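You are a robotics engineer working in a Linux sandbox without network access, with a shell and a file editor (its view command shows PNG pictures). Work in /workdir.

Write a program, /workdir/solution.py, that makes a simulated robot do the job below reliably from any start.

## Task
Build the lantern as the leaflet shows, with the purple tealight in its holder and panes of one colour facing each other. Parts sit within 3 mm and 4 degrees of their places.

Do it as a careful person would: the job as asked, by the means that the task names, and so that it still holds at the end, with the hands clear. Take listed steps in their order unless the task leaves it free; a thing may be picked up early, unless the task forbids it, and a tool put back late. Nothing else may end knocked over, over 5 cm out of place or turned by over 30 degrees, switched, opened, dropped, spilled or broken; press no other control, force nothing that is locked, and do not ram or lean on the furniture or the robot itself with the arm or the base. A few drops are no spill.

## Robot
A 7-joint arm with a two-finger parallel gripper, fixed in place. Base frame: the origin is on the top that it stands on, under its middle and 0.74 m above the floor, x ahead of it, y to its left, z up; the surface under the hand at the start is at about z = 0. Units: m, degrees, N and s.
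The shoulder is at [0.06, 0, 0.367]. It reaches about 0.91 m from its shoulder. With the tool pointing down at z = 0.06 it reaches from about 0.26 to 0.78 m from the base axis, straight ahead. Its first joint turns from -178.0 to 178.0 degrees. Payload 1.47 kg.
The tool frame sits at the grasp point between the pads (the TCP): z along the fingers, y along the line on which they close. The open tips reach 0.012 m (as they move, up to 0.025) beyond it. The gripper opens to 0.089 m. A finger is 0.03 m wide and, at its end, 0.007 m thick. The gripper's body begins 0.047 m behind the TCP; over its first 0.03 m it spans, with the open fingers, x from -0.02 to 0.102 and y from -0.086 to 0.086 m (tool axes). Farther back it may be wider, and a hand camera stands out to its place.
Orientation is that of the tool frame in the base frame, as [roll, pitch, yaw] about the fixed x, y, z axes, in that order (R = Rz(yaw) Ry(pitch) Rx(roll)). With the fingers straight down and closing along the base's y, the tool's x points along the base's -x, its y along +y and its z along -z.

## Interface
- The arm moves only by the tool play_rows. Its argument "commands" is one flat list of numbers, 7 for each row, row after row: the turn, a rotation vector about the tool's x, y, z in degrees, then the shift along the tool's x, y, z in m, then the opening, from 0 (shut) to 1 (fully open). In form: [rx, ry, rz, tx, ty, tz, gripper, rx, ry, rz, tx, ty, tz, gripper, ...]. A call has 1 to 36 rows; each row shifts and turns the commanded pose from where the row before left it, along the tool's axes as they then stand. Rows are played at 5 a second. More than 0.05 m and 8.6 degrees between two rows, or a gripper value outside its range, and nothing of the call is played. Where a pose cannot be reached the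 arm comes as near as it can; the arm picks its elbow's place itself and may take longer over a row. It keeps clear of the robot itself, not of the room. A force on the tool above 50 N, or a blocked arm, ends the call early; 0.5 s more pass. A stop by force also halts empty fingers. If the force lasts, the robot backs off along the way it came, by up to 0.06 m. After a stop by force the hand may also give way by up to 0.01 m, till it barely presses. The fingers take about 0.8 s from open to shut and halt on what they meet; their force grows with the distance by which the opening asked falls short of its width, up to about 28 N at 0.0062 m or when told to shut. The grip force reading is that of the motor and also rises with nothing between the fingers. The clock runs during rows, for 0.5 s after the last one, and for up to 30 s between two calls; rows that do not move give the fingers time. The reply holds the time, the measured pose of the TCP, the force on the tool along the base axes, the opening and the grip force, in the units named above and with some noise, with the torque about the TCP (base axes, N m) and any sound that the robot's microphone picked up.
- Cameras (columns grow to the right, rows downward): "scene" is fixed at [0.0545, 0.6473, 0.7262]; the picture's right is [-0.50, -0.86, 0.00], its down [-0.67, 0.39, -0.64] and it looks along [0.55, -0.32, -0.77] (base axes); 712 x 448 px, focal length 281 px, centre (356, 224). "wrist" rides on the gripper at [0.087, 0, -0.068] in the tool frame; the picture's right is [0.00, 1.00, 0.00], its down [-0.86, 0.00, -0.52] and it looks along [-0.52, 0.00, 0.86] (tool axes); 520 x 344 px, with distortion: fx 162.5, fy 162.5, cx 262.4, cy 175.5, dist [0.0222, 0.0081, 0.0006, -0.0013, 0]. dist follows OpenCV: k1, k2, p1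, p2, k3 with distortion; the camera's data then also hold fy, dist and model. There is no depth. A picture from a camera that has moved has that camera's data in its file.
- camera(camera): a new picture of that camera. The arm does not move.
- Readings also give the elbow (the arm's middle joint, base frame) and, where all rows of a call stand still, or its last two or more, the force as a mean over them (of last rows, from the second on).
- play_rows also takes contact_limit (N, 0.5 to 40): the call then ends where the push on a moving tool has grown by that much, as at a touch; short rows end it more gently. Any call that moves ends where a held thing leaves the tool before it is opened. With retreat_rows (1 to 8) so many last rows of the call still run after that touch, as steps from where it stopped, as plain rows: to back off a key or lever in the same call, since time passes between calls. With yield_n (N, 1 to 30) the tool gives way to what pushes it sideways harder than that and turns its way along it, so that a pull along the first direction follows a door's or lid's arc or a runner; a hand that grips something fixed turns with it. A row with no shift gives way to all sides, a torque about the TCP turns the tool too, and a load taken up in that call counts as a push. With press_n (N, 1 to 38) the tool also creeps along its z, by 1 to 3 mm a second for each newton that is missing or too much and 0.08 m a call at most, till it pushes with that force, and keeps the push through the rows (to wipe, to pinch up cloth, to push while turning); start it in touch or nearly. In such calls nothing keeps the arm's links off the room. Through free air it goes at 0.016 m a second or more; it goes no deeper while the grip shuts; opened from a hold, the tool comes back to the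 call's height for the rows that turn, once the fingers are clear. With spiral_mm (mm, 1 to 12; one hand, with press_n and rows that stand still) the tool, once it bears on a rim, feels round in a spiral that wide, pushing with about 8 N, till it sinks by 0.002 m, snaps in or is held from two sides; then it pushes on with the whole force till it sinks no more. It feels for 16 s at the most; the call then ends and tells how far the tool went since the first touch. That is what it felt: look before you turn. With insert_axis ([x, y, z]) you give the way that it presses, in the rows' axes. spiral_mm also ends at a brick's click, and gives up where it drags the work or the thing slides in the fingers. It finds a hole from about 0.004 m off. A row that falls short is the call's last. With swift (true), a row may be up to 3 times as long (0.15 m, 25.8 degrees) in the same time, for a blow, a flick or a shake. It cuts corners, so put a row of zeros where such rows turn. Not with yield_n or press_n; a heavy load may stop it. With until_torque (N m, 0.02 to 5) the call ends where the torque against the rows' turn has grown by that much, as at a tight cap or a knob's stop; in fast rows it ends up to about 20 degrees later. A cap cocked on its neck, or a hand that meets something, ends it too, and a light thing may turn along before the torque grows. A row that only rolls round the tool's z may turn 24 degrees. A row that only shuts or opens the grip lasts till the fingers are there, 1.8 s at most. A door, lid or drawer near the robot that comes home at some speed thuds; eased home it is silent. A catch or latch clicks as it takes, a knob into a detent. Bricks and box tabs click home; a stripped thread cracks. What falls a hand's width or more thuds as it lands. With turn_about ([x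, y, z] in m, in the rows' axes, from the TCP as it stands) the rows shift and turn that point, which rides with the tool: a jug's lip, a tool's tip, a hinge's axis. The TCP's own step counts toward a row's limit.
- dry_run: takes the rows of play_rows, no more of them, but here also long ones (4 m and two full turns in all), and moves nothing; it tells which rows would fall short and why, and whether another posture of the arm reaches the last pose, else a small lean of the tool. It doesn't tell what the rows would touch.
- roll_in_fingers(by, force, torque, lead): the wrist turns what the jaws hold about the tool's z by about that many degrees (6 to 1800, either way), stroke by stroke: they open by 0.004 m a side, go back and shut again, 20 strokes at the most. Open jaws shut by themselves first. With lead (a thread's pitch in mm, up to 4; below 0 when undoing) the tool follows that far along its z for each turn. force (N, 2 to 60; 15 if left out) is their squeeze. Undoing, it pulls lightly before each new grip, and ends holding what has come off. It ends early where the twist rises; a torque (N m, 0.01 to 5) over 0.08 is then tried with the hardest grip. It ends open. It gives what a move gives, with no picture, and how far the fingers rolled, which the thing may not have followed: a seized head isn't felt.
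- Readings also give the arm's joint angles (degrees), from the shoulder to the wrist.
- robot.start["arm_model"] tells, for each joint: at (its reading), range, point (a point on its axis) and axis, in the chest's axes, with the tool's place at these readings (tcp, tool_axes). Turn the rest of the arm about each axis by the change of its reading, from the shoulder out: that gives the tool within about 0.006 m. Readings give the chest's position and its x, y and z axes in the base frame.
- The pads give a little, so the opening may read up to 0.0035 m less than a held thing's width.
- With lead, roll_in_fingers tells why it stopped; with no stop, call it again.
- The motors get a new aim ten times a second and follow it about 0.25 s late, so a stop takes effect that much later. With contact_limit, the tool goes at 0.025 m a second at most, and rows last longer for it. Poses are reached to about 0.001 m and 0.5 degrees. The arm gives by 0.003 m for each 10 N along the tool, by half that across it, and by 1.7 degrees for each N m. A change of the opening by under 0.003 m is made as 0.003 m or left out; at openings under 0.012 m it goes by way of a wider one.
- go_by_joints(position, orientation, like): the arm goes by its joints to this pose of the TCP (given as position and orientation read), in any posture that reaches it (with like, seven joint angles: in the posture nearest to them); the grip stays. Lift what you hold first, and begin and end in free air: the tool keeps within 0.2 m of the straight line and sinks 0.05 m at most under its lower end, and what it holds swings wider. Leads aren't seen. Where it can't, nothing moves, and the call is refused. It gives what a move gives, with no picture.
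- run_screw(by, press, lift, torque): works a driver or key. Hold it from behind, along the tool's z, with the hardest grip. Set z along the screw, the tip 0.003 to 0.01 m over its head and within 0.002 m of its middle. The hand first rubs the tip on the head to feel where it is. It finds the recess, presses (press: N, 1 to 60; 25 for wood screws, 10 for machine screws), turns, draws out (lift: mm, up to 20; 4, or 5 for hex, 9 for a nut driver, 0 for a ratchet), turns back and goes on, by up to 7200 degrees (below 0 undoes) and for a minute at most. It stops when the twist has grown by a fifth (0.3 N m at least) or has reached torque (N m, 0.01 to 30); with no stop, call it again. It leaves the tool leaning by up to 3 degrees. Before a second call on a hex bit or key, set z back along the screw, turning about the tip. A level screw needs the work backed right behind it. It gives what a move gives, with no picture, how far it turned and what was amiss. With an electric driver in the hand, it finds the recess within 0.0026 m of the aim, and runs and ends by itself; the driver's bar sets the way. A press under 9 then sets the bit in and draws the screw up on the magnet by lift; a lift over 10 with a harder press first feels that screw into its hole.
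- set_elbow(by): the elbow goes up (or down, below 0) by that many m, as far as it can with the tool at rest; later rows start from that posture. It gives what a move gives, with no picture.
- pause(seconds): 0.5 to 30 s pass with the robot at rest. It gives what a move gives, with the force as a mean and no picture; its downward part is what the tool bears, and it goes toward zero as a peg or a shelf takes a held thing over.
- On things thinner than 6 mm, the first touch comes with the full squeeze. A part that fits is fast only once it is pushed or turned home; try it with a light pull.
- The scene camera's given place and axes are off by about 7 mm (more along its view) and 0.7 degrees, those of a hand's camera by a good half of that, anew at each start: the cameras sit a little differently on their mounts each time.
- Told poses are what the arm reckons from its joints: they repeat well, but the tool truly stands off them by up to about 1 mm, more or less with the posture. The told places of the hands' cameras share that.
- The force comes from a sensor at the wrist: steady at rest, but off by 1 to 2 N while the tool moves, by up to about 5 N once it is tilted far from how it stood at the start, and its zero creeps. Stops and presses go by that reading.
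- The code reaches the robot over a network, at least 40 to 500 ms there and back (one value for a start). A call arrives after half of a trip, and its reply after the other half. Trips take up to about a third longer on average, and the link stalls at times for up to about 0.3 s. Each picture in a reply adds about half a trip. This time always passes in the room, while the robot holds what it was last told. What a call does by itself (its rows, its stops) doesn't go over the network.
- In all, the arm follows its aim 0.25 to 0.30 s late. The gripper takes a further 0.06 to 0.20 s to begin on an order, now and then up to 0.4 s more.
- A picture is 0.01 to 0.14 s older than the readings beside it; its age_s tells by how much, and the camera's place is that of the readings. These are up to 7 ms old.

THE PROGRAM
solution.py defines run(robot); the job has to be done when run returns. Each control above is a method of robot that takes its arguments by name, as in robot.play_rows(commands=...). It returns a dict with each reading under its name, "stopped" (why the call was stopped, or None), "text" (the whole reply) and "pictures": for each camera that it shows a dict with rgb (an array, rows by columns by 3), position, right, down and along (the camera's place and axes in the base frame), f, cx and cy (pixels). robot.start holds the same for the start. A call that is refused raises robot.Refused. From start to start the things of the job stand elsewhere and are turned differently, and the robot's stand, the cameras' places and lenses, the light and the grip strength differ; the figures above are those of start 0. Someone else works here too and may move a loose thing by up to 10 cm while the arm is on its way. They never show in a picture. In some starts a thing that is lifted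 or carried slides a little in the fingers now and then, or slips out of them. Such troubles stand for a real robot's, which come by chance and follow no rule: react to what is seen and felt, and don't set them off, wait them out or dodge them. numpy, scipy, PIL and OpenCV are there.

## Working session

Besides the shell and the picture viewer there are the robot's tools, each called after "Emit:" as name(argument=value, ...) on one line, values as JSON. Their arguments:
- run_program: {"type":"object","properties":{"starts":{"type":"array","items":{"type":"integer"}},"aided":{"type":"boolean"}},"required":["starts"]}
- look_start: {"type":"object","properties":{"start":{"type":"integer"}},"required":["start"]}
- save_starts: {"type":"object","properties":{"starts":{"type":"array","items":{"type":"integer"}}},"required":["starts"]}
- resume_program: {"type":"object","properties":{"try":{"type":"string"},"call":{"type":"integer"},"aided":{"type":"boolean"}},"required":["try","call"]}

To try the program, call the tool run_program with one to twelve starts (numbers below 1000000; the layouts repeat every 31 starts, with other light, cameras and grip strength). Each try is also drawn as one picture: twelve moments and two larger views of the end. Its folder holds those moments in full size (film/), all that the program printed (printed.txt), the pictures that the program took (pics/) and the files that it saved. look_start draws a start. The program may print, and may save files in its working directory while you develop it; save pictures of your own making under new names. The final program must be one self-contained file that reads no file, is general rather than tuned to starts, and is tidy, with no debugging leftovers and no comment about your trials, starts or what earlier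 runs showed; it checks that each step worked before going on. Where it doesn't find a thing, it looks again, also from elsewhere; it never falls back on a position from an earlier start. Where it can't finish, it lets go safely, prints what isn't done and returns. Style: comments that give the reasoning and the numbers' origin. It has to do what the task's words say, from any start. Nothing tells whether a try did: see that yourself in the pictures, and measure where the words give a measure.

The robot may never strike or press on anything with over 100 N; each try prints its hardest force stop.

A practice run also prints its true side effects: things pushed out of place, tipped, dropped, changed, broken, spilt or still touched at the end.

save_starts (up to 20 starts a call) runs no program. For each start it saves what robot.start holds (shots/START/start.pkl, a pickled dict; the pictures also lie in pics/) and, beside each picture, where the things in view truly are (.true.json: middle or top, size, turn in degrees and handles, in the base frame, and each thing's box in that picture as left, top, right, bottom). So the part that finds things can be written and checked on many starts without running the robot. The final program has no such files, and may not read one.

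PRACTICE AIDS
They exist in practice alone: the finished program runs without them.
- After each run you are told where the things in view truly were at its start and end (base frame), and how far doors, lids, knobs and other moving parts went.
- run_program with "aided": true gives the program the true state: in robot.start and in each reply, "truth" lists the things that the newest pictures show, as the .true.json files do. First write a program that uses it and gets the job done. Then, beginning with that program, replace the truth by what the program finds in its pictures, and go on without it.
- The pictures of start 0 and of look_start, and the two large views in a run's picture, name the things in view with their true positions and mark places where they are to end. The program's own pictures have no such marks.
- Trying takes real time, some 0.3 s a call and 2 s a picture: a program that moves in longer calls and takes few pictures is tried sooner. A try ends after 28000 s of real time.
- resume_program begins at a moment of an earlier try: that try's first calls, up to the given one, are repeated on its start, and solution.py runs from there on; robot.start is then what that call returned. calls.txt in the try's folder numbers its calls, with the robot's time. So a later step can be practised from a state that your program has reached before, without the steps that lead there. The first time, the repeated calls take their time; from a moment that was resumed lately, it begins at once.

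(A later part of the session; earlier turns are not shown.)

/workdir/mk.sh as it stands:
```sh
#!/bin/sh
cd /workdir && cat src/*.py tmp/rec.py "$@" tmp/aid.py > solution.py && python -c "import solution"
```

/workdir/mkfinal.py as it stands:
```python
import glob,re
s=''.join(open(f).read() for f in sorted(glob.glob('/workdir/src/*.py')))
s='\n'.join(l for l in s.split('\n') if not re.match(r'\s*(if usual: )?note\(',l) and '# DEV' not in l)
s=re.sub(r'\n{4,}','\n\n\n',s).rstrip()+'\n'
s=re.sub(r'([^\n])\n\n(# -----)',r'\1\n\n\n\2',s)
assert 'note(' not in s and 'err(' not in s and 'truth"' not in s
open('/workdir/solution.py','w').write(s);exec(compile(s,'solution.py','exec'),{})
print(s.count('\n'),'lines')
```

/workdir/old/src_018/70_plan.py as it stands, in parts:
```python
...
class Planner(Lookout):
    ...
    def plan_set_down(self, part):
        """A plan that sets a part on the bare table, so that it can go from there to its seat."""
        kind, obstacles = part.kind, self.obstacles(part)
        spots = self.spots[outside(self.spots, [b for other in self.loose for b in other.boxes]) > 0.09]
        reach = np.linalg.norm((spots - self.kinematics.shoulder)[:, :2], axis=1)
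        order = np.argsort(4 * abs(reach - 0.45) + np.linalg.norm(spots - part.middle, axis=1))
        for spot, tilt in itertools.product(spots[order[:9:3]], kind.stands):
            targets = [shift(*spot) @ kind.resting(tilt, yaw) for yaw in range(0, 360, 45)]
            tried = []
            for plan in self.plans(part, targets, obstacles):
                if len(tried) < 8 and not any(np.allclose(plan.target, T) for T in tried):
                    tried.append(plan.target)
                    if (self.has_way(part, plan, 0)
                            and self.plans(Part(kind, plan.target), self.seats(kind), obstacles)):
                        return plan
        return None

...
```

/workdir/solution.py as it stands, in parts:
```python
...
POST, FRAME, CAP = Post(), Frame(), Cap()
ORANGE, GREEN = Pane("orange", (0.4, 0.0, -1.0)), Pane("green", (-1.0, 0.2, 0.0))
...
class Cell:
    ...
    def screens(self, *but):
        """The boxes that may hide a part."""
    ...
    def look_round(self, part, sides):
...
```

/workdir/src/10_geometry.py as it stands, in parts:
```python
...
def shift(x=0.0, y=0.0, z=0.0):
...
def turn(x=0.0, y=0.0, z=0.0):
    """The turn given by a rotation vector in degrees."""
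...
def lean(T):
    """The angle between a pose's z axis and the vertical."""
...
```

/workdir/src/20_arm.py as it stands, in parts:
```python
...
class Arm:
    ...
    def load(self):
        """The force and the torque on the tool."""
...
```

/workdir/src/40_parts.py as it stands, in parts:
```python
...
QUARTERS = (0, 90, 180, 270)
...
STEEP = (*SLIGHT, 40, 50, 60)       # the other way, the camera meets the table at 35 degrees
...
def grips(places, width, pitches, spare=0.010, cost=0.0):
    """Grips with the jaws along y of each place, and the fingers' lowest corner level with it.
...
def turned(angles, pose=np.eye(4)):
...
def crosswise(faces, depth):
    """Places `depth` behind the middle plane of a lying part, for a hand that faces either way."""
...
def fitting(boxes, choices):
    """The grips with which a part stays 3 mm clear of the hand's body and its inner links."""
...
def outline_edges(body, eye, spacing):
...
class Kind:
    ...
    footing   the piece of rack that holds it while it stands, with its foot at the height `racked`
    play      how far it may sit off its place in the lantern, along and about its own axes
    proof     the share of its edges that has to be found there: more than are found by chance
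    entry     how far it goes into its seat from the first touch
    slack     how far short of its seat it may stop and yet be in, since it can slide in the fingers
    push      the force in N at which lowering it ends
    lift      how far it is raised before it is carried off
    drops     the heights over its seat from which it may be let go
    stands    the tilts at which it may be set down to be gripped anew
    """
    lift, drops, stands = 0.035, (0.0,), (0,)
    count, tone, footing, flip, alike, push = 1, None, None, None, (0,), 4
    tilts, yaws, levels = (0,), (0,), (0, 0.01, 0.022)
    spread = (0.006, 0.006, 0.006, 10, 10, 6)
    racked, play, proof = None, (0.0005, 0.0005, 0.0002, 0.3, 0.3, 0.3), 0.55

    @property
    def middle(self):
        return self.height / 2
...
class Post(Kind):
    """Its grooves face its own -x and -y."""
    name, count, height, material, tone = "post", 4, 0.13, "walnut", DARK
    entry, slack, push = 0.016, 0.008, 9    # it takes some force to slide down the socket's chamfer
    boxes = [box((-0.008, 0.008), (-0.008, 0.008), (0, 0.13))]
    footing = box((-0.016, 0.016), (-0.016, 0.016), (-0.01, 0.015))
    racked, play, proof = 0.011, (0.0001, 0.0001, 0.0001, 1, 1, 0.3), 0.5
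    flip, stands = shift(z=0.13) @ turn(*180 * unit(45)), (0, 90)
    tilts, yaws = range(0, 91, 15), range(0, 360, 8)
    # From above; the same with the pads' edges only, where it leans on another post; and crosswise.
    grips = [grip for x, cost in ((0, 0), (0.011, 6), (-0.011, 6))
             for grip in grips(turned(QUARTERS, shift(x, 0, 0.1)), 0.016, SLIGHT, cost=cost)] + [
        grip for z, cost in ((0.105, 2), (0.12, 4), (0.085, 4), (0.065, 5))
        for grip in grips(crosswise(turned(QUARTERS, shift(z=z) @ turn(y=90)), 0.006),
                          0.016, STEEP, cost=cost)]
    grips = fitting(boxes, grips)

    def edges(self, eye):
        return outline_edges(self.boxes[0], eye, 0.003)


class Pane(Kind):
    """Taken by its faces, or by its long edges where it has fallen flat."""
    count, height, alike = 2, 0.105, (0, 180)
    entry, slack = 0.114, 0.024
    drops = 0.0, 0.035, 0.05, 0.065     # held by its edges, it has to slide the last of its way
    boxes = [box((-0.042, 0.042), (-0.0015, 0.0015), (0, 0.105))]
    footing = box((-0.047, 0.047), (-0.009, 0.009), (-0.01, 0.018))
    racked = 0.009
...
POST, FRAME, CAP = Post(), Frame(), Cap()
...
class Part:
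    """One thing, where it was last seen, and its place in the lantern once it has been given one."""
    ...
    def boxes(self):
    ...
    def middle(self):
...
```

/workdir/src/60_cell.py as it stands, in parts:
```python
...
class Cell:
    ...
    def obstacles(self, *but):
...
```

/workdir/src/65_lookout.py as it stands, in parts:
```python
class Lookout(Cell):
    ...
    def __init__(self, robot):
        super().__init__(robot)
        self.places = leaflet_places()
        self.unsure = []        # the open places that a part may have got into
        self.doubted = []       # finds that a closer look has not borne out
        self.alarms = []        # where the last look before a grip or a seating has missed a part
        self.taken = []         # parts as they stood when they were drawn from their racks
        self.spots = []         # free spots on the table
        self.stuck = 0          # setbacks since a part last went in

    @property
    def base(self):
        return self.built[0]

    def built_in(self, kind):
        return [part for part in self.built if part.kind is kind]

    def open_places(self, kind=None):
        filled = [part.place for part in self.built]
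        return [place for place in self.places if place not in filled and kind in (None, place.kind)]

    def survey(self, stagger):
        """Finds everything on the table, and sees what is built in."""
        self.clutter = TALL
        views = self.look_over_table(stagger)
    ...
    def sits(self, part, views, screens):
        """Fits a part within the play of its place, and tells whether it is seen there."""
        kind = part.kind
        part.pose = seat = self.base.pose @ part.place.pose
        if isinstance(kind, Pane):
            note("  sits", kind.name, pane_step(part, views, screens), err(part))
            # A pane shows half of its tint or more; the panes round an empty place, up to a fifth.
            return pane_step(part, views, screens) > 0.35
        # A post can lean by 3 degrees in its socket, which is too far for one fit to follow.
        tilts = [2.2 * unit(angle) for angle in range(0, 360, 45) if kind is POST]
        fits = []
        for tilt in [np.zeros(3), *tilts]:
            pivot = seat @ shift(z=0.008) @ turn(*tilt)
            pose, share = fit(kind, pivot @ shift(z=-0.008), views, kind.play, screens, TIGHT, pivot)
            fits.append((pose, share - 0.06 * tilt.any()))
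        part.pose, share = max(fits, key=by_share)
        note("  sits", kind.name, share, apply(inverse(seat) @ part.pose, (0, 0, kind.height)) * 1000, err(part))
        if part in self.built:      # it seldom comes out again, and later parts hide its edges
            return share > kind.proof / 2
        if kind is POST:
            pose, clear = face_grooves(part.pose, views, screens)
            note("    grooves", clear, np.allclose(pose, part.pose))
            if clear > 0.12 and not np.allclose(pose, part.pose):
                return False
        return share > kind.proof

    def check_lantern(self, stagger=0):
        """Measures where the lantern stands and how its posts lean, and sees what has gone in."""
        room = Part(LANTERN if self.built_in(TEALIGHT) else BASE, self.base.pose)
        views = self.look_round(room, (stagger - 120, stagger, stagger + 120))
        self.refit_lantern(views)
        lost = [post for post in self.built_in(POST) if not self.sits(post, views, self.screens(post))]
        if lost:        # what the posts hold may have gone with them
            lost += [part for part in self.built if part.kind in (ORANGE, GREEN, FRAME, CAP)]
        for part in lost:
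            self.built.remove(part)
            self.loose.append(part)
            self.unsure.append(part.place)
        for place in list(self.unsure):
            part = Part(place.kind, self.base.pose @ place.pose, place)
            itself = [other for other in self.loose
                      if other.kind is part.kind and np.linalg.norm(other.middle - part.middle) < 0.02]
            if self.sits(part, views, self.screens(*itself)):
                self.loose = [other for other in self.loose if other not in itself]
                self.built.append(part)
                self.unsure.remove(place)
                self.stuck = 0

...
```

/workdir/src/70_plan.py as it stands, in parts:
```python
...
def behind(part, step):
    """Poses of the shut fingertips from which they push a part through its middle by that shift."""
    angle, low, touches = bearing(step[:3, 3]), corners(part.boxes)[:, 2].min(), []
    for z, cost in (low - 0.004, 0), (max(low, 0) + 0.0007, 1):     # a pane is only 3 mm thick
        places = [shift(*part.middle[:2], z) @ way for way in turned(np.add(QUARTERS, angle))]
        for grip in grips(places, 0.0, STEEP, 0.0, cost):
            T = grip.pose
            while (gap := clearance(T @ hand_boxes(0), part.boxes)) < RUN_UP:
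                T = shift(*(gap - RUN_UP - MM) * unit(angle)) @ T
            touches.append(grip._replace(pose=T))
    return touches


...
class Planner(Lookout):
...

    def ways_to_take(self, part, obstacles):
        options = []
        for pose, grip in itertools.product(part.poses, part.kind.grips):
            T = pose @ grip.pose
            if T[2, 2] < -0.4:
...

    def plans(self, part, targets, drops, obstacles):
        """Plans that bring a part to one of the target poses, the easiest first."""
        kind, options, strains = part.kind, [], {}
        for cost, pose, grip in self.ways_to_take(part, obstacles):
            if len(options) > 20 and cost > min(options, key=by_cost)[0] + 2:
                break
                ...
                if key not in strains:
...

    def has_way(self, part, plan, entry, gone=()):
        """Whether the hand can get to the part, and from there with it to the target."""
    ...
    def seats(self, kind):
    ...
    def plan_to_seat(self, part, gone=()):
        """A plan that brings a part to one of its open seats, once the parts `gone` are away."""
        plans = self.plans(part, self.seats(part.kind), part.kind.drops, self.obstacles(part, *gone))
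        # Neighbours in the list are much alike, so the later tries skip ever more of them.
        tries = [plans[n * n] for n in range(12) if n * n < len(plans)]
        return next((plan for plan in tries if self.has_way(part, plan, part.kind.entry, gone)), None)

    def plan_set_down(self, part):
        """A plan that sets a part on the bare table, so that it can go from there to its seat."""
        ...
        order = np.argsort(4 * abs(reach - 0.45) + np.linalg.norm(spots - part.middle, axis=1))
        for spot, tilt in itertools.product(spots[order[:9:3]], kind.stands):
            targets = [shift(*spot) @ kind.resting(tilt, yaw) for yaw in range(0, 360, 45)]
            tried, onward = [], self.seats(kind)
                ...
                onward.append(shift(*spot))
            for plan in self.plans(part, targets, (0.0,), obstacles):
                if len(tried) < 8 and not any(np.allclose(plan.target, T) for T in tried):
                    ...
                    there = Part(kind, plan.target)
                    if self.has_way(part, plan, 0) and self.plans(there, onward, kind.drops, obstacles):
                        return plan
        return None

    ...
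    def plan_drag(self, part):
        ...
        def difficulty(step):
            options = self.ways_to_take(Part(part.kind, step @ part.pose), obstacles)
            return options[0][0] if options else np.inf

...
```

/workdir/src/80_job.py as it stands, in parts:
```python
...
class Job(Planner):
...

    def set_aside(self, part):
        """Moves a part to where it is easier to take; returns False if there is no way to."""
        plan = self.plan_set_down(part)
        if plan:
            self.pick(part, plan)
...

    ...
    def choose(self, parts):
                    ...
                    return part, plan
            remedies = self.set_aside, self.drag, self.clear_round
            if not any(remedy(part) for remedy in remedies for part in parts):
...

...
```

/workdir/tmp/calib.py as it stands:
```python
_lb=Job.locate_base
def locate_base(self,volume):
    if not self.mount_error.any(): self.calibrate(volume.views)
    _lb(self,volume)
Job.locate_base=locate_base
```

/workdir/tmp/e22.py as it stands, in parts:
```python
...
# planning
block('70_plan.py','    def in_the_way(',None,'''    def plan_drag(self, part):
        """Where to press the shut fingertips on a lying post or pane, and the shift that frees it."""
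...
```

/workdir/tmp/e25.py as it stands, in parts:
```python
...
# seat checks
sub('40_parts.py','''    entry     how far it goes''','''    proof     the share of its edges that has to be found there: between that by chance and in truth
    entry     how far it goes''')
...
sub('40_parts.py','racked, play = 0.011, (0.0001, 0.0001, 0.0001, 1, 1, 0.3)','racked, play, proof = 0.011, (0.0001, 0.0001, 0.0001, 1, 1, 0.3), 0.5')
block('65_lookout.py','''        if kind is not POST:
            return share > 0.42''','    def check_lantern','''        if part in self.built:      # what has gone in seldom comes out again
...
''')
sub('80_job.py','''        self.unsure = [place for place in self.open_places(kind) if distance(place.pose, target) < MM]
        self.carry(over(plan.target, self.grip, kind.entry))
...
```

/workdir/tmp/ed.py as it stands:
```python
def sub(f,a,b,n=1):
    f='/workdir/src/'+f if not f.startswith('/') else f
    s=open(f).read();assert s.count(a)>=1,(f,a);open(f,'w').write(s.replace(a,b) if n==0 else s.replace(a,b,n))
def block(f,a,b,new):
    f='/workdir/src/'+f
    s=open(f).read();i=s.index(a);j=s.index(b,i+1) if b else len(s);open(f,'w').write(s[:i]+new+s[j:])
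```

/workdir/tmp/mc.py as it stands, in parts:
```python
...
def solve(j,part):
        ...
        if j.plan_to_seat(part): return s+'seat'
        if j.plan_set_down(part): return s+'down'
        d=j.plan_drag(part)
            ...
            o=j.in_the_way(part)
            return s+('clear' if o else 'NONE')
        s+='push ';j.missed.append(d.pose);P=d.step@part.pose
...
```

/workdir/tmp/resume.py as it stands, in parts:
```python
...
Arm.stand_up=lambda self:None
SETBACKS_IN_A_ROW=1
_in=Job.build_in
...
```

```bash
cd /workdir && grep -B5 -m1 "held thing left" runs/035_start103/notes.txt | cut -c1-120; for d in runs/02[2-9]_* runs/03[45]_* runs/04[12]_*; do [ -f $d/notes.txt ] && ! grep -q "drop" <(tail -40 $d/solution.py) && awk -v d=$d '/ pick /{p=$0} /held thing left|has slipped/{print d, $1, "after", substr(p,1,34)}' $d/notes.txt; done
```

```text
227 pick post tool lean 10.07 in part 10.00 at target 9.98 drop 0.00
231   expect post [0.1 0.1 -1.1] 0.73
233   gripped 16.00 [-0.3 0.0 0.0] [0.1 -0.1 -0.0] [-0.2 -0.1 0.2 0.2 0.0 -0.2]
234   drawn 0 [0.1 -0.2 -0.3 0.3 0.2 -0.1]
235   drawn 0 [0.0 -0.3 -0.2 0.5 0.0 -0.1]
238 SETBACK the arm stopped on its way (the held thing left the tool; the commanded pose is now the measured one)
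runs/025_start32 99 after 87 pick tealight tool lean 20.00 i
runs/025_start32 638 after 625 pick cap tool lean 0.00 in par
runs/025_start40 89 after 80 pick tealight tool lean 0.00 in
runs/025_start40 138 after 126 pick tealight tool lean 15.73 
runs/026_start70 <run_path>.Trouble: after 149 pick tealight tool lean 30.00 
runs/029_start70 628 after 618 pick tealight tool lean 30.00 
runs/034_start100 92 after 83 pick tealight tool lean 0.00 in
runs/034_start104 590 after 574 pick orange pane tool lean 1.8
runs/034_start98 333 after 311 pick post tool lean 19.63 in p
runs/035_start103 238 after 227 pick post tool lean 10.07 in p
runs/035_start96 294 after 280 pick post tool lean 10.43 in p
runs/041_start127 530 after 517 pick cap tool lean 10.00 in pa
runs/042_start132 225 after 215 pick post tool lean 0.11 in pa
```

```bash
cd /workdir/tmp && sed -n 66,82p ../src/40_parts.py && python - <<'E'
from ed import *
sub('40_parts.py','''    grips = fitting(boxes, grips)

    def edges(self, eye):
        return outline_edges(self.boxes[0], eye, 0.003)


class Pane''','''    grips = fitting(boxes, grips)
    # By its upper half, with the hand leaning sideways. At 23 degrees one finger touches the
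    # table while the other still passes the post's edge by 3 mm.
    makeshifts = fitting(boxes, [
        grip for z, roll in itertools.product((0.065, 0.095, 0.12), (0, 12, -12, 23, -23))
        for grip in grips(crosswise(turned(np.add(QUARTERS, roll), shift(z=z) @ turn(y=90)), -0.001),
                          0.016, STEEP, 0.006, cost=100 * z)])

    def edges(self, eye):
        return outline_edges(self.boxes[0], eye, 0.003)


class Pane''')
sub('40_parts.py','''    stands    the tilts at which it may be set down to be gripped anew
''','''    stands    the tilts at which it may be set down to be gripped anew
    grips     the ways to take it; `makeshifts` are only sure enough to set it down elsewhere
''')
sub('70_plan.py','''    def ways_to_take(self, part, obstacles):
        options = []
        for pose, grip in itertools.product(part.poses, part.kind.grips):
''','''    def ways_to_take(self, part, obstacles, choices):
        options = []
        for pose, grip in itertools.product(part.poses, choices):
''')
sub('70_plan.py','''    def plans(self, part, targets, drops, obstacles):
        """Plans that bring a part to one of the target poses, the easiest first."""
        kind, options, strains = part.kind, [], {}
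        for cost, pose, grip in self.ways_to_take(part, obstacles):
''','''    def any_ways_to_take(self, part, obstacles):
        return (self.ways_to_take(part, obstacles, part.kind.grips)
                or self.ways_to_take(part, obstacles, part.kind.makeshifts))

    def plans(self, part, targets, drops, obstacles, ways=None):
        """Plans that bring a part to one of the target poses, the easiest first."""
        kind, options, strains = part.kind, [], {}
        for cost, pose, grip in ways or self.ways_to_take(part, obstacles, kind.grips):
''')
sub('70_plan.py','''        for spot, tilt in itertools.product(spots[order[:9:3]], kind.stands):
''','''        ways = self.any_ways_to_take(part, obstacles)
        for spot, tilt in itertools.product(spots[order[:9:3]], kind.stands):
''')
sub('70_plan.py','self.plans(part, targets, (0.0,), obstacles):','self.plans(part, targets, (0.0,), obstacles, ways):')
sub('70_plan.py','options = self.ways_to_take(Part(part.kind, step @ part.pose), obstacles)','options = self.any_ways_to_take(Part(part.kind, step @ part.pose), obstacles)')
sub('70_plan.py','turned(np.add(QUARTERS, angle))]','turned(angle + np.arange(0, 360, 45))]')
E
grep -n "ways_to_take" ../src/*.py | cut -c1-60
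```

```text
    push      the force in N at which lowering it ends
    lift      how far it is raised before it is carried off
    drops     the heights over its seat from which it may be let go
    stands    the tilts at which it may be set down to be gripped anew
    """
    lift, drops, stands = 0.035, (0.0,), (0,)
    count, tone, footing, flip, alike, push = 1, None, None, None, (0,), 4
    tilts, yaws, levels = (0,), (0,), (0, 0.01, 0.022)
    spread = (0.006, 0.006, 0.006, 10, 10, 6)
    racked, play, proof = None, (0.0005, 0.0005, 0.0002, 0.3, 0.3, 0.3), 0.55

    @property
    def middle(self):
        return self.height / 2

    def colour(self, tilt):
        return self.material
../src/70_plan.py:51:    def ways_to_take(self, part, obstac
../src/70_plan.py:67:    def any_ways_to_take(self, part, ob
../src/70_plan.py:68:        return (self.ways_to_take(part,
../src/70_plan.py:69:                or self.ways_to_take(pa
../src/70_plan.py:74:        for cost, pose, grip in ways or
../src/70_plan.py:112:        ways = self.any_ways_to_take(p
../src/70_plan.py:146:            options = self.any_ways_to
```

```bash
cd /workdir/tmp && python - <<'E'
from ed import *
sub('40_parts.py','lift, drops, stands = 0.035, (0.0,), (0,)','lift, drops, stands, makeshifts = 0.035, (0.0,), (0,), ()')
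block('70_plan.py','    def any_ways_to_take','            if len(options) > 20','''    def plans(self, part, choices, targets, drops, obstacles):
        """Plans that bring a part by one of the grips to one of the target poses, the easiest first."""
        kind, options, strains = part.kind, [], {}
        for cost, pose, grip in self.ways_to_take(part, choices, obstacles):
''')
sub('70_plan.py','def ways_to_take(self, part, obstacles, choices)','def ways_to_take(self, part, choices, obstacles)')
sub('70_plan.py','''        ways = self.any_ways_to_take(part, obstacles)
''','')
sub('70_plan.py','self.plans(part, targets, (0.0,), obstacles, ways):','self.plans(part, choices, targets, (0.0,), obstacles):')
sub('70_plan.py','''                    if self.has_way(part, plan, 0) and self.plans(there, onward, kind.drops, obstacles):
''','''                    if (self.has_way(part, plan, 0)
                            and self.plans(there, kind.grips, onward, kind.drops, obstacles)):
''')
sub('70_plan.py','def plan_set_down(self, part):','def plan_set_down(self, part, choices):')
sub('70_plan.py','''        plans = self.plans(part, self.seats(part.kind), part.kind.drops, self.obstacles(part, *gone))
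''','''        kind = part.kind
        plans = self.plans(part, kind.grips, self.seats(kind), kind.drops, self.obstacles(part, *gone))
''')
sub('70_plan.py','plan, part.kind.entry, gone)','plan, kind.entry, gone)')
sub('70_plan.py','''            options = self.any_ways_to_take(Part(part.kind, step @ part.pose), obstacles)
''','''            there = Part(part.kind, step @ part.pose)
            options = (self.ways_to_take(there, part.kind.grips, obstacles)
                       or self.ways_to_take(there, part.kind.makeshifts, obstacles))
''')
sub('80_job.py','''    def set_aside(self, part):
        """Moves a part to where it is easier to take; returns False if there is no way to."""
        plan = self.plan_set_down(part)
''','''    def set_aside(self, part, firmly=True):
        """Moves a part to where it is easier to take; returns False if there is no way to."""
        plan = self.plan_set_down(part, part.kind.grips if firmly else part.kind.makeshifts)
''')
sub('80_job.py','remedies = self.set_aside, self.drag, self.clear_round','''remedies = (self.set_aside, self.drag, self.clear_round,
                        functools.partial(self.set_aside, firmly=False))''')
f='/workdir/tmp/mc.py'
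sub(f,'j.plan_set_down(part)','j.plan_set_down(part,part.kind.grips)')
sub(f,"'clear' if o else 'NONE'","'clear' if o else 'makeshift' if j.plan_set_down(part,part.kind.makeshifts) else 'NONE'")
sub('/workdir/tmp/reg.py','j.plan_set_down(part)','j.plan_set_down(part,part.kind.grips)')
E
cat > t27.py <<'E'
from mc import *
j=load(sys.argv[1]);part=min((p for p in j.loose if 20<lean(p.pose)<160),key=lambda p:p.middle[2])
W=j.ways_to_take(part,POST.makeshifts,j.obstacles(part));print(len(POST.makeshifts),len(W))
for c,P,g in W[:5]: T=P@g.pose;print('%.1f'%c,T[:3,3],180-lean(T),np.degrees(np.arcsin(T[2,1])),g.cost)
t=time.time();print(solve(j,part),part.middle,time.time()-t)
E
export OMP_NUM_THREADS=1; python t27.py 046_start23_37; rm -f mc_post_c.txt; N=$(cat mc_post_a.txt mc_post_b.txt | grep NONE | awk '{print $1}'); (timeout 500 python mc.py post c $(echo "$N" | awk 'NR%2' | paste -sd,) & timeout 500 python mc.py post c $(echo "$N" | awk 'NR%2==0' | paste -sd,); wait); sort -n mc_post_c.txt | sed 's/leaf30 //;s/lant30 //'
```

```text
1200 51
11.5 [0.77 0.11 0.03] 23.000000000772502 23.00000000077253 6.5
11.5 [0.77 0.11 0.03] 23.00000000077253 23.000000000772523 6.5
12.5 [0.77 0.12 0.03] 24.971171133515753 23.00000000077253 7.5
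12.5 [0.77 0.12 0.03] 24.97117113351578 23.000000000772523 7.5
12.9 [0.77 0.11 0.03] 23.000000000772502 -23.000000000772516 6.5
push makeshift [0.75 0.1  0.01] 23.647002458572388
42 makeshift r0.85 z13 ang-38 68s
48 push makeshift r0.72 z13 ang-85 leaf20 76s
49 push makeshift r0.78 z8 ang-81 324s
106 makeshift r0.51 z26 ang-31 lant0 7s
107 NONE r0.91 z8 ang-51 70s
126 makeshift r0.73 z26 ang70 leaf26 16s
142 makeshift r0.86 z8 ang-44 42s
155 makeshift r0.90 z8 ang-21 32s
192 makeshift r0.40 z36 ang59 lant0 6s
1008 NONE r0.83 z8 ang-78 138s
1026 makeshift r0.89 z8 ang20 46s
1034 makeshift r0.88 z8 ang3 44s
```

```bash
cd /workdir/tmp && sed -i 's/SETBACKS_IN_A_ROW=1/SETBACKS_IN_A_ROW=5/' resume.py && cd .. && ./mk.sh tmp/resume.py tmp/calib.py && python - <<'E'
from PIL import Image,ImageDraw
import glob
d='runs/044_start24'
print(''.join({'camera':'c','play_rows':'.'}.get(l.split()[3],'j') for l in open(d+'/calls.txt') if len(l.split())>3)[500:700])
E
```

```text
jcjcjc.j.c......jjjj.c......j.cjcjcjj.c.j.c.j.c..jj.c....jjjjjjjjc..........j..............j.........j.cjcjc.jcjcjcjcjjcjcjcjcjjcjcjc.jjcjcjcjcjjcjcjcjcjjcjcjc.jjcjcjcjcjjcjcjcjcjj.cjcjc.jcjcjcjcjjcjc
```

Emit:
resume_program(try="044_start23", call=308, aided=true)

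```text
start 23: the program ran to its end; ended at 898 s after 187 calls; force stops 0; side effects: none; picture: runs/047_start23/film.png
truly, at the start (base frame, m): lantern base middle [0.396, 0.099, 0.013], turned -71.0 degrees; corner post middle [0.783, 0.236, 0.076], turned 45.0 degrees; orange pane middle [0.397, -0.1, 0.062], turned -46.0 degrees; corner post middle [0.745, 0.198, 0.076], turned 135.0 degrees; green pane middle [0.32, -0.176, 0.062], turned -46.0 degrees; corner post middle [0.707, 0.16, 0.076], turned 45.0 degrees; orange pane middle [0.358, -0.138, 0.062], turned -46.0 degrees; corner post middle [0.669, 0.122, 0.076], turned 135.0 degrees; green pane middle [0.281, -0.213, 0.062], turned -46.0 degrees; candle holder middle [0.595, 0.236, 0.016], turned 18.0 degrees; purple tealight middle [0.756, 0.286, 0.017], turned 177.0 degrees; top frame middle [0.251, -0.069, 0.022], turned -136.0 degrees; chimney cap middle [0.662, 0.366, 0.032], turned -102.0 degrees; lantern leaflet middle [0.711, -0.095, 0.133], turned -138.0 degrees; pane board middle [0.288, -0.106, 0.014], turned -136.0 degrees; red t-shirt middle [0.15, -0.302, 0.027], its own corners (two of the hem, then the upper outer ends) [[0.078, -0.338, 0.005], [0.132, -0.174, 0.006], [0.214, -0.274, 0.005], [0.145, -0.326, 0.005]], the middle of its top edge [0.217, -0.274, 0.006], 19% lying open
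truly, at the end (base frame, m): lantern base middle [0.396, 0.099, 0.013], turned -71.0 degrees; corner post middle [0.338, 0.128, 0.075], turned 19.0 degrees; orange pane middle [0.397, -0.1, 0.062], turned -46.0 degrees; corner post middle [0.424, 0.158, 0.075], turned -160.0 degrees; green pane middle [0.32, -0.176, 0.062], turned -46.0 degrees; corner post middle [0.368, 0.04, 0.075], turned 19.0 degrees; orange pane middle [0.358, -0.138, 0.062], turned -46.0 degrees; corner post middle [0.454, 0.071, 0.075], turned 109.0 degrees; green pane middle [0.281, -0.213, 0.062], turned -46.0 degrees; candle holder middle [0.396, 0.1, 0.029], turned 4.0 degrees; purple tealight middle [0.396, 0.1, 0.036], turned -148.0 degrees; top frame middle [0.251, -0.069, 0.022], turned -136.0 degrees; chimney cap middle [0.662, 0.366, 0.032], turned -102.0 degrees; pane board middle [0.288, -0.106, 0.014], turned -136.0 degrees; post board middle [0.661, 0.244, 0.013], turned -135.0 degrees
Setback: the fingers met something beside the post.
187 build
    self.build_in(self.open_places()[0].kind)
    ~~~~~~~~~~~~~^^^^^^^^^^^^^^^^^^^^^^^^^^^^
  File "solution.py", line 2176, in build_in
    if len(self.built)>self.n0: raise KeyError('one more is in')
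                                ^^^^^^^^^^^^^^^^^^^^^^^^^^^^^^^^
KeyError: 'one more is in'
```

```bash
cd /workdir/tmp && ./nt 047_start23 30 400 | grep -v "usual\|grooves"
```

```text
34 measured post 0.72 <0 -2 1 L91/90> 2
37 drag post lean 50.00 [-28.4 -9.6 0.0] False
44   dragged [-0.4 -0.4 0.3] [1.1 1.4 1.2] None
53 measured post 0.62 <-9 1 8 L91/90> 2
56 pick post tool lean 10.00 in part 100.00 at target 10.00 drop 0.00
61   expect post [1.2 -0.5 0.4] 0.52
62 SETBACK the fingers met something beside the post
84 found cap 0.206717 <-1 0 0 L2/0>
98 measured post 0.82 <0 -2 1 L91/90> 2
101 pick post tool lean 12.00 in part 90.00 at target 90.00 drop 0.00
105   expect post [0.3 -0.2 -0.3] 0.78
115   gripped 16.90 [-0.1 -0.4 0.2] [0.1 0.0 -0.0] [0.2 0.8 2.4 0.4 -0.2 0.2]
131   try 0 0 height -0.28 [-0.1 -0.2 1.0]
145 measured post 0.83 <0 -2 5 L0/180 y94.2> 3
145 pick post tool lean 0.35 in part 0.00 at target 0.01 drop 0.00
151   expect post [1.2 0.9 -1.1] 0.91
153   gripped 15.80 [0.2 0.3 -0.4] [0.1 0.2 0.1] [0.1 0.3 0.2 -0.4 0.0 -0.1]
163   expect base [0.1 -0.7 0.1] 0.98
168   try 0 0 height 9.18 [1.5 -0.1 0.8]
171   try 6 6 height 25.18 [0.7 -0.1 1.2]
178   try 0 0 height -0.10 [0.4 -0.4 0.9]
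187 build
187 cpu 99.04
```

```bash
cd /workdir/tmp && python - <<'E'
from ed import *
block('65_lookout.py','        lost = [post for post in self.built_in(POST)','        for place in list(self.unsure):','')
sub('65_lookout.py','''                self.stuck = 0

    def inspect''','''                self.stuck = 0
        # The frame hides the posts, and it sits only if they all do.
        lost = not self.built_in(FRAME) and self.missing(self.built_in(POST), views)
        if lost:
            others = self.look_round(room, (stagger - 60, stagger + 60, stagger + 180))
            lost = self.missing(lost, others)
        if lost:        # a pane may have gone with its post
            for part in lost + self.missing(self.built_in(ORANGE) + self.built_in(GREEN), views + others):
                self.built.remove(part)
                self.loose.append(part)
                self.unsure.append(part.place)

    def missing(self, parts, views):
        return [part for part in parts if not self.sits(part, views, self.screens(part))]

    def inspect''')
E
cd .. && ./mk.sh && grep -n "def check_lantern" -A32 solution.py | tail -20 | cut -d- -f2-
```

```text
                self.stuck = 0
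        # The frame hides the posts, and it sits only if they all do.
        lost = not self.built_in(FRAME) and self.missing(self.built_in(POST), views)
        if lost:
            others = self.look_round(room, (stagger - 60, stagger + 60, stagger + 180))
            lost = self.missing(lost, others)
        if lost:        # a pane may have gone with its post
            for part in lost + self.missing(self.built_in(ORANGE) + self.built_in(GREEN), views + others):
                self.built.remove(part)
                self.loose.append(part)
                self.unsure.append(part.place)

    def missing(self, parts, views):
        return [part for part in parts if not self.sits(part, views, self.screens(part))]

    def inspect(self, part):
        """Measures a loose part's pose from close by; False if a post's grooves don't show."""
        kind = part.kind
        views = self.look_round(part, (-120, 0, 120) if kind.alike is ALL_ROUND else (-60, 0, 60))
        self.measure(part, views)
```

Emit:
run_program(starts=[24,47,48,51,54,56], aided=true)

```text
start 24: the program ran to its end; ended at 955 s after 600 calls; force stops 0; side effects: none; picture: runs/048_start24/film.png
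truly, at the start (base frame, m): lantern base middle [0.279, -0.355, 0.013], turned -168.0 degrees; corner post middle [0.618, -0.393, 0.076], turned -1.0 degrees; orange pane middle [0.103, -0.347, 0.062], turned -97.0 degrees; corner post middle [0.564, -0.392, 0.076], turned 89.0 degrees; green pane middle [-0.004, -0.333, 0.062], turned -97.0 degrees; corner post middle [0.51, -0.391, 0.076], turned -1.0 degrees; orange pane middle [0.049, -0.34, 0.062], turned -97.0 degrees; corner post middle [0.456, -0.389, 0.076], turned 89.0 degrees; green pane middle [-0.058, -0.326, 0.062], turned -97.0 degrees; candle holder middle [0.51, -0.234, 0.016], turned -90.0 degrees; purple tealight middle [0.421, -0.335, 0.014], turned -92.0 degrees; top frame middle [0.037, -0.214, 0.022], turned 173.0 degrees; chimney cap middle [0.665, -0.276, 0.028], turned 16.0 degrees; post board middle [0.539, -0.299, 0.013], turned 179.0 degrees
truly, at the end (base frame, m): lantern base middle [0.279, -0.355, 0.013], turned -168.0 degrees; corner post middle [0.315, -0.3, 0.075], turned -168.0 degrees; orange pane middle [0.234, -0.364, 0.079], turned -78.0 degrees; corner post middle [0.334, -0.391, 0.075], turned 101.0 degrees; corner post middle [0.225, -0.319, 0.075], turned -78.0 degrees; corner post middle [0.243, -0.409, 0.075], turned 12.0 degrees; green pane middle [0.289, -0.399, 0.079], turned 12.0 degrees; top frame middle [0.279, -0.356, 0.137], turned 102.0 degrees; chimney cap middle [0.28, -0.356, 0.158], turned -48.0 degrees; lantern leaflet middle [0.251, -0.568, 0.133], turned -180.0 degrees; pane board middle [0.031, -0.265, 0.014], turned 173.0 degrees
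The lantern is built.

start 47: the program ran to its end; ended at 1155 s after 757 calls; force stops 0; side effects: none; picture: runs/048_start47/film.png
truly, at the start (base frame, m): lantern base middle [0.394, 0.095, 0.013], turned -152.0 degrees; corner post middle [0.777, 0.233, 0.076], turned 45.0 degrees; orange pane middle [0.415, -0.119, 0.062], turned -45.0 degrees; corner post middle [0.739, 0.195, 0.076], turned 135.0 degrees; green pane middle [0.339, -0.195, 0.062], turned -45.0 degrees; corner post middle [0.7, 0.157, 0.076], turned 45.0 degrees; orange pane middle [0.377, -0.157, 0.062], turned -45.0 degrees; corner post middle [0.662, 0.118, 0.076], turned 135.0 degrees; green pane middle [0.301, -0.234, 0.062], turned -45.0 degrees; candle holder middle [0.573, 0.163, 0.015], turned 160.0 degrees; purple tealight middle [0.618, 0.227, 0.017], turned -72.0 degrees; top frame middle [0.268, -0.09, 0.022], turned -135.0 degrees; chimney cap middle [0.69, 0.388, 0.028], turned 74.0 degrees; lantern leaflet middle [0.681, -0.121, 0.133], turned -134.0 degrees; pane board middle [0.305, -0.127, 0.014], turned -135.0 degrees; red t-shirt middle [0.15, -0.302, 0.027], its own corners (two of the hem, then the upper outer ends) [[0.078, -0.338, 0.005], [0.132, -0.174, 0.006], [0.214, -0.274, 0.005], [0.145, -0.326, 0.005]], the middle of its top edge [0.217, -0.274, 0.006], 19% lying open
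truly, at the end (base frame, m): lantern base middle [0.394, 0.095, 0.013], turned -152.0 degrees; corner post middle [0.332, 0.114, 0.075], turned -62.0 degrees; corner post middle [0.414, 0.157, 0.075], turned -152.0 degrees; corner post middle [0.376, 0.033, 0.075], turned 28.0 degrees; orange pane middle [0.373, 0.136, 0.079], turned 28.0 degrees; corner post middle [0.457, 0.076, 0.075], turned 118.0 degrees; top frame middle [0.395, 0.096, 0.137], turned -62.0 degrees; chimney cap middle [0.396, 0.096, 0.158], turned 48.0 degrees; pane board middle [0.305, -0.127, 0.014], turned -135.0 degrees
Setback: the arm stopped on its way (stopped in row 4: the held thing left the tool; the commanded pose is now the measured one).
Setback: the arm stopped on its way (the held thing left the tool; the commanded pose is now the measured one).
The lantern is built.

start 48: the program ran to its end; ended at 968 s after 618 calls; force stops 0; side effects: none; picture: runs/048_start48/film.png
truly, at the start (base frame, m): lantern base middle [0.438, 0.104, 0.013], turned 16.0 degrees; corner post middle [0.784, 0.236, 0.076], turned 45.0 degrees; orange pane middle [0.393, -0.106, 0.062], turned -42.0 degrees; corner post middle [0.745, 0.198, 0.076], turned 135.0 degrees; green pane middle [0.321, -0.186, 0.062], turned -42.0 degrees; corner post middle [0.707, 0.16, 0.076], turned 45.0 degrees; orange pane middle [0.357, -0.146, 0.062], turned -42.0 degrees; corner post middle [0.669, 0.121, 0.076], turned 135.0 degrees; green pane middle [0.285, -0.226, 0.062], turned -42.0 degrees; candle holder middle [0.583, 0.212, 0.016], turned -47.0 degrees; purple tealight middle [0.72, 0.239, 0.017], turned -132.0 degrees; top frame middle [0.245, -0.085, 0.022],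 turned -132.0 degrees; chimney cap middle [0.659, 0.348, 0.032], turned -130.0 degrees; lantern leaflet middle [0.701, -0.102, 0.133], turned -135.0 degrees; pane board middle [0.284, -0.119, 0.014], turned -132.0 degrees
truly, at the end (base frame, m): lantern base middle [0.438, 0.104, 0.013], turned 16.0 degrees; corner post middle [0.381, 0.135, 0.075], turned -74.0 degrees; orange pane middle [0.426, 0.148, 0.079], turned 17.0 degrees; corner post middle [0.47, 0.162, 0.075], turned -163.0 degrees; green pane middle [0.394, 0.091, 0.079], turned -74.0 degrees; corner post middle [0.407, 0.047, 0.075], turned 16.0 degrees; corner post middle [0.496, 0.073, 0.075], turned 106.0 degrees; top frame middle [0.439, 0.105, 0.137], turned -74.0 degrees; chimney cap middle [0.439, 0.104, 0.158], turned -143.0 degrees; post board middle [0.661, 0.244, 0.013], turned -135.0 degrees; pane board middle [0.284, -0.119, 0.014], turned -132.0 degrees
The lantern is built.

start 51: the program ran to its end; ended at 1181 s after 660 calls; force stops 0; side effects: none; picture: runs/048_start51/film.png
truly, at the start (base frame, m): lantern base middle [0.422, 0.125, 0.013], turned 85.0 degrees; corner post middle [0.795, 0.232, 0.076], turned 44.0 degrees; orange pane middle [0.399, -0.102, 0.062], turned -56.0 degrees; corner post middle [0.756, 0.194, 0.076], turned 134.0 degrees; green pane middle [0.31, -0.163, 0.062], turned -56.0 degrees; corner post middle [0.717, 0.157, 0.076], turned 44.0 degrees; orange pane middle [0.354, -0.132, 0.062], turned -56.0 degrees; corner post middle [0.678, 0.12, 0.076], turned 134.0 degrees; green pane middle [0.265, -0.193, 0.062], turned -56.0 degrees; candle holder middle [0.573, 0.254, 0.016], turned 44.0 degrees; purple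 tealight middle [0.616, 0.181, 0.017], turned 55.0 degrees; top frame middle [0.261, -0.046, 0.022], turned -146.0 degrees; chimney cap middle [0.661, 0.328, 0.032], turned 161.0 degrees; pane board middle [0.29, -0.089, 0.014], turned -146.0 degrees
truly, at the end (base frame, m): lantern base middle [0.422, 0.125, 0.013], turned 85.0 degrees; corner post middle [0.381, 0.175, 0.075], turned -95.0 degrees; corner post middle [0.472, 0.167, 0.075], turned 175.0 degrees; green pane middle [0.377, 0.129, 0.079], turned 85.0 degrees; corner post middle [0.373, 0.083, 0.075], turned -5.0 degrees; orange pane middle [0.427, 0.17, 0.079], turned -5.0 degrees; corner post middle [0.464, 0.075, 0.075], turned 86.0 degrees; top frame middle [0.423, 0.125, 0.137], turned -95.0 degrees; chimney cap middle [0.423, 0.125, 0.158], turned 156.0 degrees; pane board middle [0.29, -0.089, 0.014], turned -146.0 degrees; post board middle [0.673, 0.242, 0.013], turned -136.0 degrees
Setback: the jaws did not close on the tealight as they should.
The lantern is built.

start 54: the program ran to its end; ended at 972 s after 594 calls; force stops 0; side effects: none; picture: runs/048_start54/film.png
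truly, at the start (base frame, m): lantern base middle [0.396, 0.099, 0.013], turned -71.0 degrees; corner post middle [0.784, 0.236, 0.076], turned 45.0 degrees; orange pane middle [0.397, -0.1, 0.062], turned -46.0 degrees; corner post middle [0.745, 0.198, 0.076], turned 135.0 degrees; green pane middle [0.32, -0.176, 0.062], turned -46.0 degrees; corner post middle [0.707, 0.16, 0.076], turned 45.0 degrees; orange pane middle [0.358, -0.138, 0.062], turned -46.0 degrees; corner post middle [0.669, 0.121, 0.076], turned 135.0 degrees; green pane middle [0.281, -0.213, 0.062], turned -46.0 degrees; candle holder middle [0.595, 0.236, 0.016], turned 18.0 degrees; purple tealight middle [0.756, 0.286, 0.017], turned 177.0 degrees; top frame middle [0.251, -0.069, 0.022], turned -136.0 degrees; chimney cap middle [0.662, 0.366, 0.032], turned -102.0 degrees
truly, at the end (base frame, m): lantern base middle [0.396, 0.099, 0.013], turned -71.0 degrees; corner post middle [0.338, 0.128, 0.075], turned -71.0 degrees; corner post middle [0.425, 0.158, 0.075], turned -161.0 degrees; corner post middle [0.368, 0.04, 0.075], turned 19.0 degrees; orange pane middle [0.382, 0.143, 0.079], turned 19.0 degrees; corner post middle [0.455, 0.071, 0.075], turned 109.0 degrees; top frame middle [0.397, 0.1, 0.137], turned -71.0 degrees; chimney cap middle [0.397, 0.1, 0.158], turned -113.0 degrees; pane board middle [0.288, -0.106, 0.014], turned -136.0 degrees
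The lantern is built.

start 56: the program ran to its end; ended at 1231 s after 721 calls; force stops 0; side effects: none; picture: runs/048_start56/film.png
truly, at the start (base frame, m): lantern base middle [0.32, 0.037, 0.013], turned -143.0 degrees; corner post middle [0.713, 0.165, 0.076], turned 45.0 degrees; orange pane middle [0.345, -0.205, 0.062], turned -47.0 degrees; corner post middle [0.675, 0.127, 0.076], turned 135.0 degrees; green pane middle [0.266, -0.278, 0.062], turned -47.0 degrees; corner post middle [0.636, 0.089, 0.076], turned 45.0 degrees; orange pane middle [0.306, -0.242, 0.062], turned -47.0 degrees; corner post middle [0.598, 0.051, 0.076], turned 135.0 degrees; green pane middle [0.226, -0.315, 0.062], turned -47.0 degrees; candle holder middle [0.536, 0.232, 0.016], turned -137.0 degrees; purple tealight middle [0.774, 0.151, 0.012], turned -91.0 degrees; top frame middle [0.201, -0.17, 0.022], turned -137.0 degrees; chimney cap middle [0.585, 0.149, 0.032], turned -35.0 degrees; post board middle [0.59, 0.173, 0.013], turned -135.0 degrees
truly, at the end (base frame, m): lantern base middle [0.32, 0.037, 0.013], turned -143.0 degrees; corner post middle [0.312, -0.027, 0.075], turned 37.0 degrees; corner post middle [0.256, 0.046, 0.075], turned -53.0 degrees; green pane middle [0.357, 0.065, 0.079], turned -53.0 degrees; corner post middle [0.329, 0.102, 0.075], turned -143.0 degrees; orange pane middle [0.293, 0.074, 0.079], turned 38.0 degrees; corner post middle [0.385, 0.028, 0.075], turned 127.0 degrees; top frame middle [0.321, 0.038, 0.137], turned -53.0 degrees; chimney cap middle [0.321, 0.038, 0.158], turned -42.0 degrees; post board middle [0.59, 0.173, 0.013], turned -135.0 degrees
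Setback: the arm stopped on its way (stopped in row 3: the held thing left the tool; the commanded pose is now the measured one).
The lantern is built.
```

```bash
cd /workdir/tmp; python endcheck.py 048; grep -H -B3 SETBACK ../runs/048_*/notes.txt | sed 's/.*048_start//; s/.notes.txt//' | cut -c1-120
```

```text
048_start24 hol 1.0/0 tea 0.5/0 pos 0.7/1 pos 0.7/0 pos 0.8/0 pos 0.8/0 ora 0.8/0 ora 0.8/0 gre 1.6/0 gre 1.2/0 top 1.1/0 cap 1.4/0
048_start47 hol 1.0/0 tea 1.1/0 pos 1.0/0 pos 0.8/0 pos 1.0/0 pos 0.2/1 ora 0.7/0 ora 0.9/0 gre 0.9/0 gre 0.9/0 top 1.5/0 cap 2.2/0
048_start48 hol 1.0/0 tea 1.5/0 pos 1.2/1 pos 0.5/0 pos 0.5/0 pos 1.2/0 ora 0.9/1 ora 0.6/0 gre 0.6/0 gre 1.0/1 top 1.5/0 cap 1.0/0
048_start51 hol 1.0/0 tea 1.1/0 pos 0.9/0 pos 0.2/1 pos 0.2/0 pos 0.8/0 ora 1.1/0 ora 1.4/0 gre 1.6/1 gre 1.0/0 top 1.1/0 cap 1.0/0
048_start54 hol 0.0/0 tea 0.5/0 pos 0.7/0 pos 0.7/0 pos 0.7/0 pos 0.7/0 ora 1.2/0 ora 1.2/0 gre 1.2/0 gre 1.9/0 top 1.5/0 cap 1.4/0
048_start56 hol 0.0/0 tea 0.5/0 pos 1.1/0 pos 0.6/0 pos 0.6/0 pos 0.4/0 ora 0.6/0 ora 0.9/1 gre 0.6/0 gre 0.9/0 top 1.5/0 cap 1.4/0
47-76 pick tealight tool lean 0.00 in part 0.00 at target 0.01 drop 0.00
47-81   expect tealight [0.1 -0.3 -1.1] 1.00
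47-83   gripped 36.60 [0.1 0.2 0.3] [0.0 -0.1 0.2] [0.0 -0.1 -0.2 0.1 0.1 0.0]
47:85 SETBACK the arm stopped on its way (stopped in row 4: the held thing left the tool; the commanded pose is now the 
--
47-653 pick cap tool lean 17.85 in part 30.00 at target 29.99 drop 0.00
47-658   expect cap [0.3 0.0 -0.6] 0.72
47-661   gripped 20.00 [-0.4 0.0 0.6] [0.2 0.0 0.1] [0.2 0.0 0.2 0.0 0.6 0.1]
47:666 SETBACK the arm stopped on its way (the held thing left the tool; the commanded pose is now the measured one)
--
51-79 pick tealight tool lean 0.00 in part 0.00 at target 0.02 drop 0.00
51-83   expect tealight [1.0 -0.7 -0.7] 1.00
51-87   gripped 0.00 [0.1 -0.3 0.1] [-0.2 0.3 0.1] [-0.1 0.2 0.0 -0.2 -0.2 0.0]
51:87 SETBACK the jaws did not close on the tealight as they should
--
56-38 pick holder tool lean 0.00 in part 0.00 at target 0.01 drop 0.00
56-42   expect holder [-0.4 -1.4 -0.1] 0.92
56-52   gripped 46.10 [0.2 1.1 0.4] [-0.0 0.1 0.1] [0.1 0.1 -0.1 -0.1 -0.2 0.0]
56:54 SETBACK the arm stopped on its way (stopped in row 3: the held thing left the tool; the commanded pose is now the 
```

```bash
cd /workdir/tmp && export OMP_NUM_THREADS=1; rm -f mc_*_d.txt; ( (timeout 560 python mc.py pane d 0 60 1) & (for k in tealight holder cap frame; do timeout 140 python mc.py $k d 0 40 1; done); wait); for k in pane tealight holder cap frame; do echo $k $(sed 's/^[0-9]* //; s/ r0.*//' mc_${k}_d.txt | sort | uniq -c); grep NONE mc_${k}_d.txt; done
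```

```text
pane 2 NONE 11 down 47 seat
5 NONE r0.20 z25 ang43 leaf30 lant0 1s
8 NONE r0.35 z18 ang9 leaf24 lant12 2s
tealight 2 clear 1 down 1 push clear 36 seat
holder 1 clear 39 seat
cap 40 seat
frame 3 NONE 1 push NONE 1 push push seat 2 push seat 33 seat
5 NONE r0.14 z15 ang64 leaf30 lant5 7s
19 push NONE r0.13 z15 ang46 leaf30 lant30 26s
35 NONE r0.10 z15 ang60 leaf30 lant30 12s
37 NONE r0.12 z15 ang81 leaf30 lant30 11s
```

```bash
cd /workdir && python mkfinal.py && python tmp/lint.py solution.py; awk 'length>110' solution.py; grep -n "note(\|DEV\|truth\|open(\|REC\b" solution.py; cp solution.py tmp/final_v2.py; md5sum solution.py; time python -c "import solution"
```

```text
2124 lines
undefined {}
self attrs set()
unused []
5a45631f0d5338f25ac18db8ed5428f7  solution.py
real	0m0.803s
user	0m0.982s
sys	0m0.020s
```

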